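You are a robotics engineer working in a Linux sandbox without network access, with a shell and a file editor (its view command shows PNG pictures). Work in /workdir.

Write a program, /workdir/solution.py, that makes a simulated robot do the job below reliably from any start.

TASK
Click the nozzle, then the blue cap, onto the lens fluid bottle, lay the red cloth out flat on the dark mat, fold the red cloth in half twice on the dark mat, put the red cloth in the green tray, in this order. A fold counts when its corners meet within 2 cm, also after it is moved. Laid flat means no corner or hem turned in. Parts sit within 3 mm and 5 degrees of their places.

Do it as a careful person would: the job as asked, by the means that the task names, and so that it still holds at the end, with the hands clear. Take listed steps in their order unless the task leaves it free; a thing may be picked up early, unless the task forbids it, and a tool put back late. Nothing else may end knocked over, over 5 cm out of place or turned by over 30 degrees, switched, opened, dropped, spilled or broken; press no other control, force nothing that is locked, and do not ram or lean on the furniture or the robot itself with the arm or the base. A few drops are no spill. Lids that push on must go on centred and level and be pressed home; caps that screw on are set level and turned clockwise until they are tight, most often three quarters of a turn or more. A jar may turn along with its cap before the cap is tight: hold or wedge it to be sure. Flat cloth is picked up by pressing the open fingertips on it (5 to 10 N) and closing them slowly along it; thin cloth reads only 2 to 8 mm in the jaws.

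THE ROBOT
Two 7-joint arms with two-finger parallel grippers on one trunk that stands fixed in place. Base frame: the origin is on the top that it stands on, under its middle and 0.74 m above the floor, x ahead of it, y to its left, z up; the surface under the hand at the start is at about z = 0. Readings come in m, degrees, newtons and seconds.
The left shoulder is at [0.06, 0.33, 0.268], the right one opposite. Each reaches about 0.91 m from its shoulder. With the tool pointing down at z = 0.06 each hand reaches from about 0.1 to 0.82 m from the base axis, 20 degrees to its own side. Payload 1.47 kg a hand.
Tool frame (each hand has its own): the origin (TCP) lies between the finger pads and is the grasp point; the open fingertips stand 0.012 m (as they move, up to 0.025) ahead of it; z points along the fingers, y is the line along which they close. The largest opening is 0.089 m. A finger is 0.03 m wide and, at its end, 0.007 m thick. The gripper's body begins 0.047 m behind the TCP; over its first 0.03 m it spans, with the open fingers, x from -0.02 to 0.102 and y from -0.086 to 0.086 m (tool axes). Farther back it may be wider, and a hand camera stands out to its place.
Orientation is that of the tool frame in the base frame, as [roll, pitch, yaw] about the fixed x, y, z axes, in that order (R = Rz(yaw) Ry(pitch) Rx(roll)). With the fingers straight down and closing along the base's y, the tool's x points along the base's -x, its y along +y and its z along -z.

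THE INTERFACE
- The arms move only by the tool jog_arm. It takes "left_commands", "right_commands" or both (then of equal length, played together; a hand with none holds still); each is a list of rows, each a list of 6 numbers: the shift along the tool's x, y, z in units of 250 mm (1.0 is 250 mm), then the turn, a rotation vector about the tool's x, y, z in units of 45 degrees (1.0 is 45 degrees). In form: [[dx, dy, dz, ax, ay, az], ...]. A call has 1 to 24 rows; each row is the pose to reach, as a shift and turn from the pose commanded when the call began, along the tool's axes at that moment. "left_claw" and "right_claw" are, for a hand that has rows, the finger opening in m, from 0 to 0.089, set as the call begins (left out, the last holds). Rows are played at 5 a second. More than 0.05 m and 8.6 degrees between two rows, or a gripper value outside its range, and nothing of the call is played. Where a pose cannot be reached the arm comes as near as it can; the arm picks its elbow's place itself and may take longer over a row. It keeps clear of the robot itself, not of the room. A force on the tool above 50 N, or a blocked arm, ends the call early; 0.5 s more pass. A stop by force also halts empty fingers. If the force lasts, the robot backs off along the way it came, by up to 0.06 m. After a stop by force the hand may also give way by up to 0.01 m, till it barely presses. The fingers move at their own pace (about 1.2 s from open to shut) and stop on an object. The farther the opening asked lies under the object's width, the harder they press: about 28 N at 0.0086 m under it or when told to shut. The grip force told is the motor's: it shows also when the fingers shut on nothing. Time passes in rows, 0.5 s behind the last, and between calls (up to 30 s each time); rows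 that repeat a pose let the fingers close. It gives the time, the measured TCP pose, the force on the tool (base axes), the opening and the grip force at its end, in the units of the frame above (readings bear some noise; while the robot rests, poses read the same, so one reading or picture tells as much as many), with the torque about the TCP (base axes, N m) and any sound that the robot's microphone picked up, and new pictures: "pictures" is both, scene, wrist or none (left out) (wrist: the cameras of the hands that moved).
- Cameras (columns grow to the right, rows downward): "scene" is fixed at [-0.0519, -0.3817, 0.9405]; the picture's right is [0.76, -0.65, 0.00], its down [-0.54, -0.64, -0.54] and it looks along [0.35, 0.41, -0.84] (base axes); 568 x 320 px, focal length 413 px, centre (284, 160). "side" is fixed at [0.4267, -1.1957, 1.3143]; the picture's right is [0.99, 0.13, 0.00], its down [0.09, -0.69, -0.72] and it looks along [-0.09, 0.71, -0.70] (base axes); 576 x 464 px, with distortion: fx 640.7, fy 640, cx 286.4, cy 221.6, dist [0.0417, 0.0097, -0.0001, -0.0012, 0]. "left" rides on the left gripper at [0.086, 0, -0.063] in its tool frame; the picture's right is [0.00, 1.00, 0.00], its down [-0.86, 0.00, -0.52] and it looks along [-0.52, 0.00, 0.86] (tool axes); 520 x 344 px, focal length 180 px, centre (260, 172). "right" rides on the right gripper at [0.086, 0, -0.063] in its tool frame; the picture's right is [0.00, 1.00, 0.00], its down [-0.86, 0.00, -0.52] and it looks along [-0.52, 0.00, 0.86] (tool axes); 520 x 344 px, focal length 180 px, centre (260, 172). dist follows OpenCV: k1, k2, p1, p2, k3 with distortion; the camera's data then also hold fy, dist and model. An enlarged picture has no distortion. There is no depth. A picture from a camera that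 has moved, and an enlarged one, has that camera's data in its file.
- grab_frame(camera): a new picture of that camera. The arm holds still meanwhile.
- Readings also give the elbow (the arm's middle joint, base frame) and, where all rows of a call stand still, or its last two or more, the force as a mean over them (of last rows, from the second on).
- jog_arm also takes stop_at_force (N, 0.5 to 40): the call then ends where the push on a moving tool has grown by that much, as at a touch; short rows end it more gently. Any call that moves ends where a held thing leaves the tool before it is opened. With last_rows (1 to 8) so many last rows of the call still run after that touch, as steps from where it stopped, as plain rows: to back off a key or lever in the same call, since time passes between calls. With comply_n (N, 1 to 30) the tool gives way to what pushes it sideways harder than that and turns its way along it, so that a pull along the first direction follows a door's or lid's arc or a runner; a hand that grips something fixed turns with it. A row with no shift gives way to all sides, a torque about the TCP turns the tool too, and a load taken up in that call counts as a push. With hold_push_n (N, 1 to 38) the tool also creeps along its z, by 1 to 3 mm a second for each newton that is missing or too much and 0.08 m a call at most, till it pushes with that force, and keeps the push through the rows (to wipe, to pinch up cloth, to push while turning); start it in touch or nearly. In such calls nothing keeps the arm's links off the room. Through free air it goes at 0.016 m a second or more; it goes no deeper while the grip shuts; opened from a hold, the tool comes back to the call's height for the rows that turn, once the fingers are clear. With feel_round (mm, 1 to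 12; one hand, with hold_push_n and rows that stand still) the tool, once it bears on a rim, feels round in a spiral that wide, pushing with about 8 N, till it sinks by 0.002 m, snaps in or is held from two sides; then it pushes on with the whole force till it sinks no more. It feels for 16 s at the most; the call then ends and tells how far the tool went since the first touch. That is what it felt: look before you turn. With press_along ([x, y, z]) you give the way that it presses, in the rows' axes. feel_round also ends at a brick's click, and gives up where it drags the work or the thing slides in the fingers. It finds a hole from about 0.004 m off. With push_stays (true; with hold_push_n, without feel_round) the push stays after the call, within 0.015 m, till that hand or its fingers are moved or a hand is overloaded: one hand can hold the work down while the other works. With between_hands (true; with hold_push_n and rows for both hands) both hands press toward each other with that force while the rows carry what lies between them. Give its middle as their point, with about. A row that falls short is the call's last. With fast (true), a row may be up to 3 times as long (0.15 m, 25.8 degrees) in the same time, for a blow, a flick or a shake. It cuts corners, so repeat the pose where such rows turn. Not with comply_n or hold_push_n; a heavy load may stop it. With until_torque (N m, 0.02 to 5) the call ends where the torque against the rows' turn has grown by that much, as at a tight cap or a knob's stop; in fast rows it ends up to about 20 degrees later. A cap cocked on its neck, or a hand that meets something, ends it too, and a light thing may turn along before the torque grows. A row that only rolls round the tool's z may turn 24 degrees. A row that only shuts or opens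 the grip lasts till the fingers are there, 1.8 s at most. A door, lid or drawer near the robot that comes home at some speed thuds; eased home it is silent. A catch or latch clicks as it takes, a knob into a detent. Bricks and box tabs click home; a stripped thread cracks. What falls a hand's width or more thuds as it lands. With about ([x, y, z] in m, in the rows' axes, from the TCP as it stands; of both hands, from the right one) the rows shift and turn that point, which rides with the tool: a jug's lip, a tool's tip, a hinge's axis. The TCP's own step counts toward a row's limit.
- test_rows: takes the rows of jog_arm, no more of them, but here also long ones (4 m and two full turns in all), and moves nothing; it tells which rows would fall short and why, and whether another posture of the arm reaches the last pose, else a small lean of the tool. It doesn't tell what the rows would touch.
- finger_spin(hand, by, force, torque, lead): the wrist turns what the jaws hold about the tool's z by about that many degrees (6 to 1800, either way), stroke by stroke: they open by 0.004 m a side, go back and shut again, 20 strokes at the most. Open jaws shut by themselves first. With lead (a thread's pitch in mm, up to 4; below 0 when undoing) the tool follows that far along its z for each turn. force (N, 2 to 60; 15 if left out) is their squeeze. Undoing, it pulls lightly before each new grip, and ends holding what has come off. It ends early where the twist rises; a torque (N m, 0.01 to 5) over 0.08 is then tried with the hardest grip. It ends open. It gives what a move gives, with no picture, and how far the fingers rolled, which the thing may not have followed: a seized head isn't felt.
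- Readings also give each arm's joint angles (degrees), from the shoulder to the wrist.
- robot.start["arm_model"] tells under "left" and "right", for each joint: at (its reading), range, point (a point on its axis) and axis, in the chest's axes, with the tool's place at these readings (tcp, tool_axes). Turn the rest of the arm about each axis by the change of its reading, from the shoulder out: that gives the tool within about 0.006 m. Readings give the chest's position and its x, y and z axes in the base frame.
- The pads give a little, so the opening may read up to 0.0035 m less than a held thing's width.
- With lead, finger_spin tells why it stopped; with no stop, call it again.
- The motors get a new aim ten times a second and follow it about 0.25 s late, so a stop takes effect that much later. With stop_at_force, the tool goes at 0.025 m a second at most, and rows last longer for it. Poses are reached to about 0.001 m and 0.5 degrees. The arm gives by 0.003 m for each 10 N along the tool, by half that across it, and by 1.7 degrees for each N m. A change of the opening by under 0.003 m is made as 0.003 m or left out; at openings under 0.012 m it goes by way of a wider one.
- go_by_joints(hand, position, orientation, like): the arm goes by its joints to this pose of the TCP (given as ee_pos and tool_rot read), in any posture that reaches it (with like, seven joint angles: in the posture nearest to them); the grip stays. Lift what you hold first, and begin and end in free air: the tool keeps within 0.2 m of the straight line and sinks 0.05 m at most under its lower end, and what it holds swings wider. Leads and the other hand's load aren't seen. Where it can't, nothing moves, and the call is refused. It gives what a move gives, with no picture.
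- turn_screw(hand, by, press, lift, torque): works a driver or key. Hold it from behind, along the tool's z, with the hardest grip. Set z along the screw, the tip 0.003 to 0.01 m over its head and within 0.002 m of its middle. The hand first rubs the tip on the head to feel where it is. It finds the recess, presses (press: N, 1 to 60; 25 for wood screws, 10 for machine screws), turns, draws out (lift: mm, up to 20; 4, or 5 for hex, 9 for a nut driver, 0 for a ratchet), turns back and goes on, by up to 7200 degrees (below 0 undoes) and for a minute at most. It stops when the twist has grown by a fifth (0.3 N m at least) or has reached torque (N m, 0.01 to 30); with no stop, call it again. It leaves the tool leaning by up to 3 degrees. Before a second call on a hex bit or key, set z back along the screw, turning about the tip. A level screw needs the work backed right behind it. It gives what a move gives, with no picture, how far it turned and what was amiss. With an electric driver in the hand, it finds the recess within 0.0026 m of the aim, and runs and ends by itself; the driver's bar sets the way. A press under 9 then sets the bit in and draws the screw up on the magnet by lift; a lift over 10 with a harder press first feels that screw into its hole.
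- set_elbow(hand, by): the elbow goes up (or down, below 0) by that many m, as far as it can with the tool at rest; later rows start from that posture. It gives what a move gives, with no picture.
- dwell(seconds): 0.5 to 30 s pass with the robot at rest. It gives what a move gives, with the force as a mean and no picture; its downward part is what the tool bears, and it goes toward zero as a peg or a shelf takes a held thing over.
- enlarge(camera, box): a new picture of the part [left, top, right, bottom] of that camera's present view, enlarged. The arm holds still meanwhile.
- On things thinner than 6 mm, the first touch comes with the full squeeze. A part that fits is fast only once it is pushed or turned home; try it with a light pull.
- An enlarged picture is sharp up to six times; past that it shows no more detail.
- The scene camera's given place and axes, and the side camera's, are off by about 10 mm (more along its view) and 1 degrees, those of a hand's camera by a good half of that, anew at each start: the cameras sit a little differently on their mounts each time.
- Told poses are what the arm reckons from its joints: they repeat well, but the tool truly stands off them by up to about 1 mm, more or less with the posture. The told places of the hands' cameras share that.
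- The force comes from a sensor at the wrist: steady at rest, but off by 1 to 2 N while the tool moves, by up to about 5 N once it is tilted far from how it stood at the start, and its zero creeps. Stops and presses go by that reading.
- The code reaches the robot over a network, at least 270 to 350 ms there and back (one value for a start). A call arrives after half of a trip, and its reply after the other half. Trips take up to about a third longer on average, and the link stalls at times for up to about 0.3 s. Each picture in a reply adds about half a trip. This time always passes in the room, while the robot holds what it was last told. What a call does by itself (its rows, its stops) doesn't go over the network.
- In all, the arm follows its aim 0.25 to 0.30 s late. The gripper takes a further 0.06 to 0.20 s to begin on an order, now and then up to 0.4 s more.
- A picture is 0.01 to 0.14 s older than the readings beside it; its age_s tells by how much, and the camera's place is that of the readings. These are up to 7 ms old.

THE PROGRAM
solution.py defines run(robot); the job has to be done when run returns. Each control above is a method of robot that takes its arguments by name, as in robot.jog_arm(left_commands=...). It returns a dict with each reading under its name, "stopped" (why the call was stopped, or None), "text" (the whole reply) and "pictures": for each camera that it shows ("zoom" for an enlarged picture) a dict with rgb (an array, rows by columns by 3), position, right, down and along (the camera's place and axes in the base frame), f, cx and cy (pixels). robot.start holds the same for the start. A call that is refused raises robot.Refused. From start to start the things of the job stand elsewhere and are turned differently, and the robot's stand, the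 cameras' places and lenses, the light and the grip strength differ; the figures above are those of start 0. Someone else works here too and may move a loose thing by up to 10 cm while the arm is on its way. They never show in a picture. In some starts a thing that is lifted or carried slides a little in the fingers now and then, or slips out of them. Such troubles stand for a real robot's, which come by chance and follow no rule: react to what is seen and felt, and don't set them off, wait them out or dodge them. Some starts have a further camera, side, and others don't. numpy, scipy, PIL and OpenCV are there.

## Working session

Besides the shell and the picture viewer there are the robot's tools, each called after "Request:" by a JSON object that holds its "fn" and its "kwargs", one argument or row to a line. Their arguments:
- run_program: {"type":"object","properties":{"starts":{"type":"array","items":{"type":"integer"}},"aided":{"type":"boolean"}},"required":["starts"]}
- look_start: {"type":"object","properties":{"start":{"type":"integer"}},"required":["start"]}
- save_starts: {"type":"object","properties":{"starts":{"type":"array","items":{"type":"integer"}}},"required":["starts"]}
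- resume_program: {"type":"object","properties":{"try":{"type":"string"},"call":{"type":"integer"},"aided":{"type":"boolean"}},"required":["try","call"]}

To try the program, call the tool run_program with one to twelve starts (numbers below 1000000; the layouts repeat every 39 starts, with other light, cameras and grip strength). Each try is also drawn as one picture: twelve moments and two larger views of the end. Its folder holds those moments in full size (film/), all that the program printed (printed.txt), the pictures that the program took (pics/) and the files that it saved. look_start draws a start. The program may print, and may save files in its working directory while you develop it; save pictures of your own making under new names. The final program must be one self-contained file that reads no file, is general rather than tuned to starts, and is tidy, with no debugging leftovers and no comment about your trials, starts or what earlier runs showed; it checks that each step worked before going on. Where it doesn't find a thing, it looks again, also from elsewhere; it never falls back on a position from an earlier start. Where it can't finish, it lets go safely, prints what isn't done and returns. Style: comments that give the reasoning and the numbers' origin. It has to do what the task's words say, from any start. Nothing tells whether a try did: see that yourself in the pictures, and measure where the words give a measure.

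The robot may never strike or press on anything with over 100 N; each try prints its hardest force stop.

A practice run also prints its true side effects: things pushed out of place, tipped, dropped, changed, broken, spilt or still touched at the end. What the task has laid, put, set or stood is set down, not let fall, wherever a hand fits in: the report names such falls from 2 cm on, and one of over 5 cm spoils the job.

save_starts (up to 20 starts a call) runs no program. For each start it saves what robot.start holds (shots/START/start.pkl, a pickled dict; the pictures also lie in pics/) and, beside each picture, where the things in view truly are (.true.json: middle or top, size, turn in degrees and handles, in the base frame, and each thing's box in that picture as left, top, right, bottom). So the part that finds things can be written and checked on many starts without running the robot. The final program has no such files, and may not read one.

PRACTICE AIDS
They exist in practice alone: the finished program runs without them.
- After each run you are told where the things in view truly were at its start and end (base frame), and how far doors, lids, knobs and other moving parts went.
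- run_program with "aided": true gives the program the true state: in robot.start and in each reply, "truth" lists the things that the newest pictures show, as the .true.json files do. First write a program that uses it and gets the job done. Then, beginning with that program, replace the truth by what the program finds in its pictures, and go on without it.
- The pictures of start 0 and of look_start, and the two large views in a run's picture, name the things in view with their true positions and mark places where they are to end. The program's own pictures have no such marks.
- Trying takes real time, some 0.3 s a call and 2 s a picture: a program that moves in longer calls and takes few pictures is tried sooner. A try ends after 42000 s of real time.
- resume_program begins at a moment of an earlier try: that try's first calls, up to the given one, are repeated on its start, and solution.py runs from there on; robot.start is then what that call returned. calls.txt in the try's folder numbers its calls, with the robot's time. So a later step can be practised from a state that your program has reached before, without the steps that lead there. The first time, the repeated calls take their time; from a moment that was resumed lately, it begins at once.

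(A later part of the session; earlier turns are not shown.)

```bash
cd /workdir; cat dev/flatten.py
```

```text
PATIENCE = 3000     # seconds of the robot's time after which no new attempt on the cloth is begun


def grips_at(shape, tip, toward):
    """Places to pinch a tip, each with the azimuth of the ridge that the jaws will raise; the best first."""
    arms = sorted(tip.arms, key=lambda arm: -arm @ toward)
    if tip.square or (shape.layered and 72 < tip.angle < 108):
        # A square corner is taken just inside one hem, best with the ridge along the line that will be
        # pulled taut; a tab stays under the outer finger, which later draws the ridge out again.
        grips = [(tip.xy + along * (0.013 + tip.turned_in) + across * 0.031, azimuth(-along))
                 for along, across in (arms, arms[::-1])]
        grips = [grip for grip in grips if shape.depth(grip[0]) > 0.007]
        if grips:
            return grips
    # Otherwise go in toward the bulk of the cloth nearby: a crease made close to a corner stays as a dog-ear.
    cloth = shape.plan.place(np.argwhere(shape.mask)[::5, ::-1])
    inward = unit(cloth[np.linalg.norm(cloth - tip.xy, axis=1) < 0.06].mean(axis=0) - tip.xy)
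    if tip.angle > 140:
        return [(tip.xy + inward * 0.031, azimuth(inward) + 90 + turn) for turn in (0, 30, -30)]
    return [(tip.xy + inward * 0.045, azimuth(-inward) + turn) for turn in (0, 35, -35)]


def pair_worth(shape, a, b):
    """How well two tips promise to open the cloth. Best are the two ends of one hem."""
    length, worth = dist(a.xy, b.xy), 0.0
    for tip, other in ((a, b), (b, a)):
        aside = np.degrees(np.arccos(np.clip(max(arm @ unit(other.xy - tip.xy) for arm in tip.arms), -1, 1)))
        worth += tip.chance * np.interp(aside, (12, 35), (2.0, 1.0))
    # Tips farther apart than a hem is long would fold the cloth to a triangle.
    return worth + np.interp(length, (0.15, 0.27, 0.305, 0.33), (0.0, 1.0, 1.0, -0.5 if shape.area < 0.4 * SIDE ** 2 else -2.5))


def hem_pairs(shape, corner):
    """(worth, corner, point) for points part of the way along a corner's two hems.

    Hung from such a pair, the cloth lets the corner's other hem fall straight, which brings out the next corner.
    """
    for way, length in itertools.product((1, -1), (0.17, 0.2, 0.145)):
        along = shape.follow(corner, way)
        beyond = along[np.linalg.norm(shape.line[along] - corner.xy, axis=1) > length]
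        if len(beyond):
            point = Tip(shape, beyond[0])
            point.angle, point.chance = 180, 0.0
            point.k = "h"  #DEV
            # Of a heap, hardly any other tip is what it seems.
            yield 2 * corner.chance + 8 * min(shape.straight_run(corner, way), 0.15) - 3 * abs(length - 0.17) \
                + (0.7 if shape.area < 0.4 * SIDE ** 2 else -0.4), corner, point


def tip_pairs(shape):
    """(worth, tip, tip) for all ways to take up a cloth that isn't open yet."""
    pairs = [(pair_worth(shape, a, b), a, b) for a, b in itertools.combinations(shape.tips, 2)]
    return pairs + [pair for tip in shape.tips if tip.chance > 0.4 for pair in hem_pairs(shape, tip)]


def side_pairs(shape, avoid):
    """(worth, corner, corner) for the four sides of an open cloth. The side toward `avoid` had better hang free."""
    tips = [shape.corner_tip(k) for k in range(4)]
    return [(5 + a.chance + b.chance - (a.turned_in > 0) - (b.turned_in > 0) - unit(a.xy + b.xy - 2 * shape.middle) @ avoid, a, b)
            for a, b in zip(tips, np.roll(tips, -1))]


class Flattener(ClothWork):
    """Lays the cloth out flat on the mat."""

    def __init__(self, bench):
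        super().__init__(bench)
        self.random = np.random.default_rng(0)
        self.begin()
        # The flat cloth is to lie as far right as tray and bottle allow, for the right arm's reach.
        mat = self.room.mat
        for y in np.arange(max(mat.middle[1] - 0.06, 0.10), mat.middle[1] + 0.08, 0.01):
            sheet = Rectangle((0.41, y), 0, (SIDE + 0.08, SIDE))
            hem = np.linspace(*sheet.corners()[2:], 9)
            if self.room.tray.outside(hem).min() > 0.04 and sheet.outside(self.room.things["bottle"]) > 0.07:
                break
        self.place = sheet.middle

    def begin(self):
        self.areas, self.missed = [], []        # the areas that led to a hang, and where a pinch came up empty
        self.chanciness = 0.0                   # grows with every hang, so that no choice is repeated for ever
        self.rehung = 0                         # how often the open cloth has been hung anew with this face up
        self.forget_lie()

    def forget_lie(self):
        """Drop what is known about the way the cloth lies now."""
        self.last_held, self.held_side, self.turned = [], np.zeros(2), False
        self.swept, self.swept_ears, self.pulls = [], [], 0

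    def lay_flat(self, loose):
        """Spread the cloth by its best corners until it lies open, then sweep out what is left.

        After a fold that failed, `loose` tells where the cloth's own corners lie.
        """
        self.begin()
        for count in itertools.count():
            if self.bench.reading["time"] > PATIENCE:
                raise Failed("the cloth would not lie flat")
            shape = self.view(tag="flat")
            try:
                if count == 0 and loose and shape.area < 0.6 * SIDE ** 2:
                    self.unfold(shape, loose)
                elif not self.lies_open(shape):
                    self.open_up(shape)
                elif not self.touch_up(shape, 0.0001 * np.clip(count - 12, 0, 20)):
                    return shape
            except Setback as setback:
                print("Trying again:", setback)

    def lies_open(self, shape):
        # Turned over, the cloth has the strip that was held lying on its top, and is that much shorter.
        area, side = (0.64, 0.18) if self.turned else (0.78, 0.21)
        return shape.area > area * SIDE ** 2 and shape.sides.min() > side and shape.missing.max() < 0.06

    def unfold(self, shape, loose):
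        """Lift a strip by the top layer at its two loose corners, or a packet at its one."""
        shape.layered = True
        for tip in shape.tips:
            tip.chance = np.exp(-min(dist(tip.xy, xy) for xy in loose) / 0.06)
        self.hang_anew(shape, tip_pairs(shape) if len(loose) == 2 else [])

    def open_up(self, shape):
        """Hang a cloth that lies in folds from its most promising tips."""
        area = shape.area / SIDE ** 2
        stuck = any(area < before + 0.03 for before in self.areas[-1:])
        self.areas.append(area)
        self.rehung = 0
        if area < 0.6 and len(self.areas) > 3 and max(self.areas[-3:]) < max(self.areas[:-3]) + 0.03:
            # Three times in vain: the hands keep taking several layers at once. Hung from one layer, the others drop.
            shape.layered, self.areas = True, []
            return self.hang_anew(shape, [])
        # The same two tips again would only bring the same result.
        self.hang_anew(shape, [(worth - 2.0 * (stuck and self.was_held(a.xy) and self.was_held(b.xy)), a, b)
                               for worth, a, b in tip_pairs(shape)])

    def was_held(self, xy):
        return any(dist(xy, held) < 0.07 for held in self.last_held)

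    def touch_up(self, shape, slack):
        """Do the one thing that the open cloth needs most. False if it lies flat already.

        Creases add up with handling and shorten the cloth, so its measures may fall short by some slack.
        """
        on_mat = self.room.mat.outside(shape.line).max() < 0 < self.room.tray.outside(shape.line).min() - 0.005
        faults, turn_over = self.faults(shape, 0.02), False
        LOG("FAULTS", [(round(1000 * f[0]), f[1], f[2]) for f in faults if f[0] > 0.008], "angles", shape.angles.round(), "on mat", on_mat, "rehung", self.rehung)  #DEV
        # A large flap falls open when the cloth hangs; a small one has set, and is swept open if it lies on top.
        if on_mat and (self.turned or self.rehung or max(self.faults(shape, 0.16))[0] < 0.028):
            if self.sweep_ear(shape):
                return True
            if not self.turned and not shape.ears.any():
                if self.sweep_worst(shape, faults):
                    return True
                # Creases shorten a lane a little, but a turned hem costs 15 mm and 5 % of the area.
                if max(faults)[0] < 0.015 + slack:
                    self.pulls += 1
                    if self.pulls <= 3 and self.square_up(shape):
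                        return True
                    if shape.diagonals.min() > DIAGONAL - 0.01 - slack and shape.hems.min() > SIDE - 0.01 - slack \
                            and shape.area > (SIDE - 0.0007 - slack) ** 2:
                        return False
            # What has hung free and been swept, and is still there, is folded under: it has to come to the top.
            has_set = any(not self.was_held(corner) for corner in shape.corners[shape.ears & (shape.angles > 119)])
            turn_over = not self.turned and (has_set or self.rehung >= 2 and (shape.ears.any() or max(faults)[0] > 0.012))
        self.rehung, self.areas = 0 if turn_over else self.rehung + 1, []
        self.hang_anew(shape, side_pairs(shape, self.held_side * (3.0 if self.turned else 0.4)), turn_over)
        return True

    def hang_anew(self, shape, pairs, turn_over=False):
        """Spread the cloth by two tips, or if no two can be had, fetch it by one."""
        for poses, path, way in itertools.islice(self.plan_spread(shape, pairs, turn_over), 4):
            if self.feasible(poses, path):
                return self.spread(poses, path, way, shape.layered, turn_over)
        self.fetch(shape)

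    def feasible(self, poses, path):
        """Bring the hands over their grips, and ask the robot whether it could go on from there."""
        try:
            self.hover(poses)
        except Setback:
            return False
        return self.bench.can_go({hand: [poses[hand]] + steps for hand, steps in by_hand(path).items()})

    def fetch(self, shape):
        """Lift the cloth by one tip, so that it unfolds by its weight, and draw it out on the mat."""
        options = []
        for tip in shape.tips:
            worth = tip.chance + 0.2 * self.random.random()
            for xy, ridge in grips_at(shape, tip, tip.arms[0])[:2]:
                for hand in HANDS:
                    for yaw in (ridge, ridge + 180):
                        pose = astride(hand, xy, yaw)
                        # In the end the cloth trails behind the hand as it lay, with the same face up.
                        last = pose.yaw + wrap(azimuth(-self.DRAW[hand]) - azimuth(tip.inward))
                        twist = abs(last - arm_azimuth(hand, self.place))
                        if self.grip_room({hand: pose}) > 0:
                            cost = np.linalg.norm(pose.lean) / 30 + max(twist - 100, 0) / 200 + arm_radius(hand, xy)
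                            options.append((worth - cost - 30 * strain({hand: pose}), hand, pose, last))
        if not options:
            raise Failed("the cloth shows no tip to take it by")
        _, hand, pose, last = max(options, key=lambda option: option[0])
        mark(self, [pose.xy], "fetch " + hand[0]); LOG("FETCH", hand)  #DEV
        self.hover({hand: pose})
        if self.pinch({hand: pose}, shape.layered):
            self.forget_lie()
            self.draw_out(hand, last)
        else:
            self.withdraw([hand])

    DRAW = {"left": heading(80), "right": heading(-80)}     # each hand draws toward its own side

    def draw_out(self, hand, yaw):
        """Carry the cloth, hanging from one hand, to the other side of the mat and draw it back across."""
        bench, way = self.bench, self.DRAW[hand]
        held = bench.aim[hand].but(lean=(0, 0))
        yaw = np.clip(yaw, *(arm_azimuth(hand, self.place) + np.array([-125, 125])))
        middle = self.room.mat.middle
        ends = [Pose(self.place + way * 0.15 + (-0.05, 0.03 + aside), 0.03, yaw) for aside in np.arange(0, 0.08, 0.01)]
        end = max(ends, key=lambda end: min(self.room.margin({hand: within_reach(hand, end.but(xy=end.xy + way * 0.02))}), 0.008)).xy
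        start = end - way * 0.335
        start[1] = np.clip(start[1], middle[1] - 0.13, bench.parking["left"].xy[1] - 0.22)
        # Hanging by a corner the cloth is 0.41 m long; from 0.54 m it clears the bottle.
        high = [held.but(z=0.25), held.but(z=0.54), Pose((held.xy + start) / 2, 0.54, (held.yaw + yaw) / 2),
                Pose(start, 0.48, yaw)]
        self.carry([{hand: pose} for pose in high], rest=5)
        low = [Pose(start + way * 0.01, 0.40, yaw)] + [Pose(end + way * run, z, yaw) for run, z in ((-0.025, 0.07), (0.005, 0.045), (0, 0.03))]
        self.carry([{hand: pose} for pose in low], speed=0.15)
        self.unpinch([hand], way)
        self.room.things["cloth"] = self.place

    def plan_spread(self, shape, offers, turn_over):
        """Grips on pairs of tips that the two hands can take, with the way to carry them; the most promising first."""
        pairs = []
        for worth, a, b in offers:
            missed = sum(min(dist(xy, a.xy), dist(xy, b.xy)) < 0.05 for xy in self.missed)
            # The arms are cramped where they draw the cloth toward the robot.
            cramped = shape.area > 0.5 * SIDE ** 2 and unit(2 * shape.middle - a.xy - b.xy)[0] > 0.4 and not turn_over
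            if dist(a.xy, b.xy) > 0.12 and worth > 0:
                pairs.append((worth + self.chanciness * self.random.random() - missed - 0.7 * cramped, a, b))
        self.chanciness = min(self.chanciness + 0.1, 0.5)
        for _, a, b in sorted(pairs, key=lambda pair: -pair[0])[:12]:
            ways = [*self.ways_to_hang(shape, a, b, turn_over), *self.ways_to_hang(shape, b, a, turn_over)]
            if ways:
                LOG("PAIR", a.k, b.k, round(dist(a.xy, b.xy), 2), "worth %.2f" % _, "over", turn_over)  #DEV
                yield max(ways, key=lambda option: option[0])[1:]

    def stances(self, shape, hand, tip, toward):
        """(cost, pose) for the ways in which a hand can stand on a tip."""
        for rank, (xy, ridge) in enumerate(grips_at(shape, tip, toward)):
            for flip, lean in itertools.product((0, 180), (0, 12)):
                # Hands that stand close have to lean away from each other.
                pose = astride(hand, xy, ridge + flip, heading(ridge) * lean * np.sign(heading(ridge) @ toward))
                if self.grip_room({hand: pose}) > 0.002:
                    yield rank / 200 + flip / 90000 + np.linalg.norm(pose.lean) / 1500, pose

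    def ways_to_hang(self, shape, left, right, turn_over):
        """Workable ways (score, grips, path, direction of the lay) for these tips in these hands."""
        line = unit(left.xy - right.xy)
        if abs(wrap(90 - azimuth(line))) > 115:
            return
        stances = itertools.product(self.stances(shape, "left", left, -line), self.stances(shape, "right", right, line))
        grips = ((a + b, dict(zip(HANDS, poses))) for (a, b), poses in
                 sorted((tuple(zip(*pair)) for pair in stances), key=lambda pair: sum(pair[0])))
        for cost, poses in itertools.islice((grip for grip in grips if self.grip_room(grip[1]) > 0.002), 6):
            # Drawn on the way that it already trails, the cloth keeps the same face up.
            middle, turn = midpoint(poses), wrap(90 - bearing(poses))
            way = 1 if ((middle - shape.middle) @ heading(-turn) > -0.02) != turn_over else -1
            hang = np.array([0.225 if way > 0 else self.room.mat.middle[0] + 0.18, self.place[1]])
            # Off the mat the cloth goes up first, to pass over the bottle.
            shares = np.linspace(0, 1, 7) ** (1 if self.room.mat.outside(shape.middle) < 0 else 2.2)
            slack = np.clip(width(poses) - 0.2, 0, 0.02)
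            path = [carried(upright(poses), middle + (hang - middle) * t, z, turn * t, -slack)
                    for t, z in zip(shares, (0.14, 0.25, 0.36, 0.38, 0.38, 0.38, 0.38))]
            # Near the end of its range a wrist stops turning along, and the cloth twists instead.
            twist = 0.0
            for step, share in zip(path, shares):
                for hand, limits in (("left", (-150, 140)), ("right", (-105, 190))):
                    free, middle_yaw = step[hand].yaw, arm_azimuth(hand, step[hand].xy)
                    yaw = free + (np.clip(free, *limits) - free) * min(1, 3 * share)
                    step[hand].yaw = np.clip(yaw, middle_yaw - 163, middle_yaw + 163)
                    twist = max(twist, abs(step[hand].yaw - free))
            steps = [poses] + [eased(step) for step in path]
            halfway = [{hand: a[hand].toward(b[hand], 0.5) for hand in HANDS} for a, b in zip(steps, steps[1:])]
            room = min(self.path_room(path), *(self.room.margin(step) + 0.005 for step in halfway))
            if room > 0.002:
                room = min(room, 0.01) + min(self.path_room(self.lay_path(path[-1], way, self.place[1])[-1:]), 0) / 2
                yield room + way / 300 - (abs(turn) + 10 * twist) / 30000 - cost, poses, path, way

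    @staticmethod
    def lay_path(poses, way, y):
        """Steps that draw the hanging cloth down; the last is where the hands end after letting go.

        Its lower hem hangs 0.275 m under the hands and first skims the mat, which uncurls it. Drawing
        it 0.035 m farther than it is long pulls it straight. The hands land moving a little
        backward, so that the tab beyond the jaws is not tucked under.
        """
        steps = ((0.0, 0.285), (0.08, 0.258), (0.16, 0.2), (0.225, 0.12), (0.285, 0.045), (0.282, 0.03), (0.305, 0.03))
        return [carried(upright(poses), np.array([midpoint(poses)[0] + way * run, y]), z) for run, z in steps]

    def pull_taut(self):
        """Part the hands until the cloth between them pulls with 2 N, then ease off."""
        bench = self.bench
        poses = dict(bench.aim)
        middle, z = midpoint(poses), poses["left"].z
        # Grips on opposite corners are 0.35 m apart; a pull along that line would skew the weave.
        bench.move(carried(poses, middle, z, wider=0.34 - width(poses)), speed=0.025, stop_at_force=2)
        return carried(poses, middle, z, wider=width(bench.aim) - 0.005 - width(poses))

    def spread(self, poses, path, way, layered, turn_over):
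        """Hang the cloth from two tips, pull them apart and draw it down flat across the mat."""
        bench = self.bench
        mark(self, [p.xy for p in poses.values()], "way %d" % way); LOG("WAY", way)  #DEV
        held = self.pinch(poses, layered)
        self.missed = [] if len(held) == 2 else self.missed + [poses[hand].xy for hand in HANDS if hand not in held]
        if len(held) < 2:
            return self.unpinch(HANDS)
        self.forget_lie()
        self.carry(path)
        taut = self.pull_taut()
        held = self.holding(HANDS)
        LOG("TAUT %.3f" % width(taut), held)  #DEV
        if len(held) < 2:
            for hand in HANDS:
                if hand not in held:
                    bench.park(hand)
            for hand in held:
                self.draw_out(hand, bench.aim[hand].yaw)
            return
        bench.move(taut, rest=5)
        lays = [self.lay_path(taut, way, self.place[1] + aside) for aside in np.arange(0, 0.09, 0.01)]
        lay = max(lays, key=lambda lay: min(self.path_room(lay[3:]), 0.008))
        # The arms cut corners, so they rest before they turn back.
        self.carry(lay[:-2], speed=0.15, rest=1)
        self.carry(lay[-2:-1], speed=0.06)
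        self.last_held, self.held_side, self.turned = [pose.xy for pose in lay[-1].values()], np.array([way, 0.0]), turn_over
        self.unpinch(HANDS, self.held_side)
        self.room.things["cloth"] = midpoint(lay[-1]) - self.held_side * 0.13

    @staticmethod
    def faults(shape, inset):
        """(shortfall, side, share) for the lanes along the middle and so far inside both hems, toward each side."""
        return [(SIDE - np.ptp(shape.span(*shape.lane(side, share))), side, share)
                for side in range(4) for share in (inset, 0.5, 1 - inset)]

    def sweep_ear(self, shape):
        """Sweep once along a hem and out over a dog-ear. True if anything was done."""
        for k in np.flatnonzero(shape.ears):
            corner = shape.corners[k]
            under_strip = self.turned and (corner - shape.middle) @ self.held_side > 0
            if under_strip or any(dist(corner, xy) < 0.06 for xy in self.swept_ears):
                continue
            self.swept_ears.append(corner)
            # The hands work best side by side.
            lanes = sorted((shape.lane(k, 0.06), shape.lane(k - 1, 0.94)), key=lambda lane: abs(lane[1][0] - lane[0][0]))
            if self.sweep_lane(shape, *lanes[0], 1.5 * shape.missing[k]):
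                return True
        return False

    def sweep_worst(self, shape, faults):
        """Sweep along the lane that falls shortest, unless that has proved of no use. True if anything was done."""
        options, swept = [], self.swept
        for shortfall, side, share in faults:
            start, end = shape.lane(side, share)
            # The fault lies at the end where the outline falls back, or else where the shading is uneven.
            cut = dist(start, end) - shape.span(start, end)[1]
            start, end = shape.lane(side, np.clip(share, 0.06, 0.94))
            way = unit(end - start)
            rough = shape.roughness(end - way * 0.08, end - way * 0.006)
            in_vain = [was for xy, along, was in swept if was < shortfall + 0.004
                       and dist(xy, end) < 0.06 and (along @ way > 0.7 or shortfall > 0.014)]
            if shortfall > 0.008 and not in_vain and sum(was < shortfall + 0.004 for _, _, was in swept[-2:]) < 2:
                options.append((shortfall + 2 * cut + rough / 50 + 0.004 * way @ self.held_side, shortfall, start, end))
        for _, shortfall, start, end in sorted(options, key=lambda option: -option[0]) if len(swept) < 6 else []:
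            if self.sweep_lane(shape, start, end, shortfall):
                swept.append((end, unit(end - start), shortfall))
                return True
        return False

    def sweep_lane(self, shape, start, end, shortfall):
        """Sweep out a lane's far end, with both hands or else with one. False if there is no room for either."""
        way, length = unit(end - start), dist(start, end)
        # The finger starts behind the free edge of anything that is folded back, as far as the
        # 0.125 m between the hands allow, and runs out past the hem.
        pin = np.clip(length - 0.2, 0.022, 0.045)
        begin = max(length - shortfall - 0.035, pin + 0.125)
        return self.sweep(*(start + way * run for run in (pin, begin, min(SIDE + 0.012, length + 0.07))), shape.middle) \
            or self.smooth(end - way * (min(shortfall, 0.03) + 0.025), way)

    def smooth(self, start, way):
        """Press the shut fingers on the cloth and open them: the rear one holds it, the front one sweeps."""
        bench, opening, options = self.bench, 0.069, []
        for hand, turn in itertools.product(HANDS, (90, -90)):
            first = astride(hand, start, azimuth(way) + turn)
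            last = first.but(xy=first.xy + way * opening / 2)
            room = min(self.grip_room({hand: first}), self.grip_room({hand: last}))
            options.append((min(room, 0.015) - strain({hand: first}) - (room < 0), room, hand, first, last))
        _, room, hand, first, last = max(options, key=lambda option: option[0])
        LOG("SMOOTH room %.3f" % room, hand, start, way)  #DEV
        if room < 0:
            return False
        mark(self, [start, start + way * opening], "smooth")  #DEV
        self.hover({hand: first})
        self.set_on({hand: first}, 0.012)
        bench.stay([hand], 2, hold_push_n=5)
        # The fingertips draw back as they part; in steps, the push keeps up with that.
        for share in (0.4, 0.7, 1.0):
            bench.move({hand: first.toward(last, share).but(z=bench.aim[hand].z)},
                       speed=0.035, rest=1, hold_push_n=5, claw=share * opening)
        self.withdraw([hand])
        return True

    def sweep(self, pin, start, end, middle):
        """Hold the cloth down with one hand and slide the other's fingertips over it. False if they can't."""
        bench, way, options = self.bench, unit(end - start), []
        inward = left_of(way) * np.sign(left_of(way) @ (middle - pin))
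        # The arms don't cross.
        hands = [hand for hand, side in zip(HANDS, (1, -1)) if side * (end - pin)[1] > -0.08]
        for hand, (inset, back) in itertools.product(hands, ((0.0, 0), (0.0, 14), (0.03, 14))):
            # The hand that holds may lean back toward its shoulder, out of the other arm's way.
            held = heading(arm_azimuth(OTHER[hand], pin)) * back
            for lean, side, turn in np.ndindex(3, 2, 4):
                poses = {hand: by_fingertips(hand, start, azimuth(way) + 90 + 180 * side, way * 12 * lean),
                         OTHER[hand]: by_fingertips(OTHER[hand], pin + inward * inset, azimuth(way) + 90 * turn, held)}
                last = within_reach(hand, poses[hand].but(xy=poses[hand].xy + end - start))
                room = min(self.grip_room(poses), self.grip_room({**poses, hand: last}))
                options.append((min(room, 0.015) - strain(poses) - inset / 3 - (room < 0), room, hand, poses, last))
        _, room, hand, poses, last = max(options, key=lambda option: option[0])
        LOG("SWEEP room %.3f" % room, hand, start, end)  #DEV
        if room < 0:
            return False
        mark(self, [start, end], "sweep")  #DEV
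        self.hover(poses)
        self.set_on(poses, 0.012)
        bench.stay([OTHER[hand]], 3, hold_push_n=8)
        bench.stay([hand], 2, hold_push_n=3)
        bench.move({hand: last.but(z=bench.aim[hand].z)}, speed=0.04, rest=1, hold_push_n=3)
        # A finger that drags much harder than it presses has caught in a wrinkle, and would lift the cloth.
        if -bench.force(hand)[:2] @ way > 5:
            LOG("SNAG", bench.force(hand))  #DEV
            bench.shift([hand], -way * 0.015, 0.003, speed=0.05)
            bench.stay(HANDS, 2, claw=0.025)
        self.withdraw(HANDS)
        return True

    def square_up(self, shape):
        """Pull the shorter diagonal out: a woven cloth keeps a skew, which would part the folded corners."""
        diagonals = shape.diagonals
        LOG("SKEW", diagonals)  #DEV
        if np.ptp(diagonals) < 0.007 and diagonals.min() > DIAGONAL - 0.008:
            return False
        ends = shape.corners[int(np.argmin(diagonals))::2]
        for a, b in (ends, ends[::-1]):
            way = unit(b - a)
            if self.sweep(a + way * 0.04, b - way * 0.04, b + way * (np.ptp(diagonals) / 2 + 0.006 - 0.04), shape.middle):
                return True
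        return False
```

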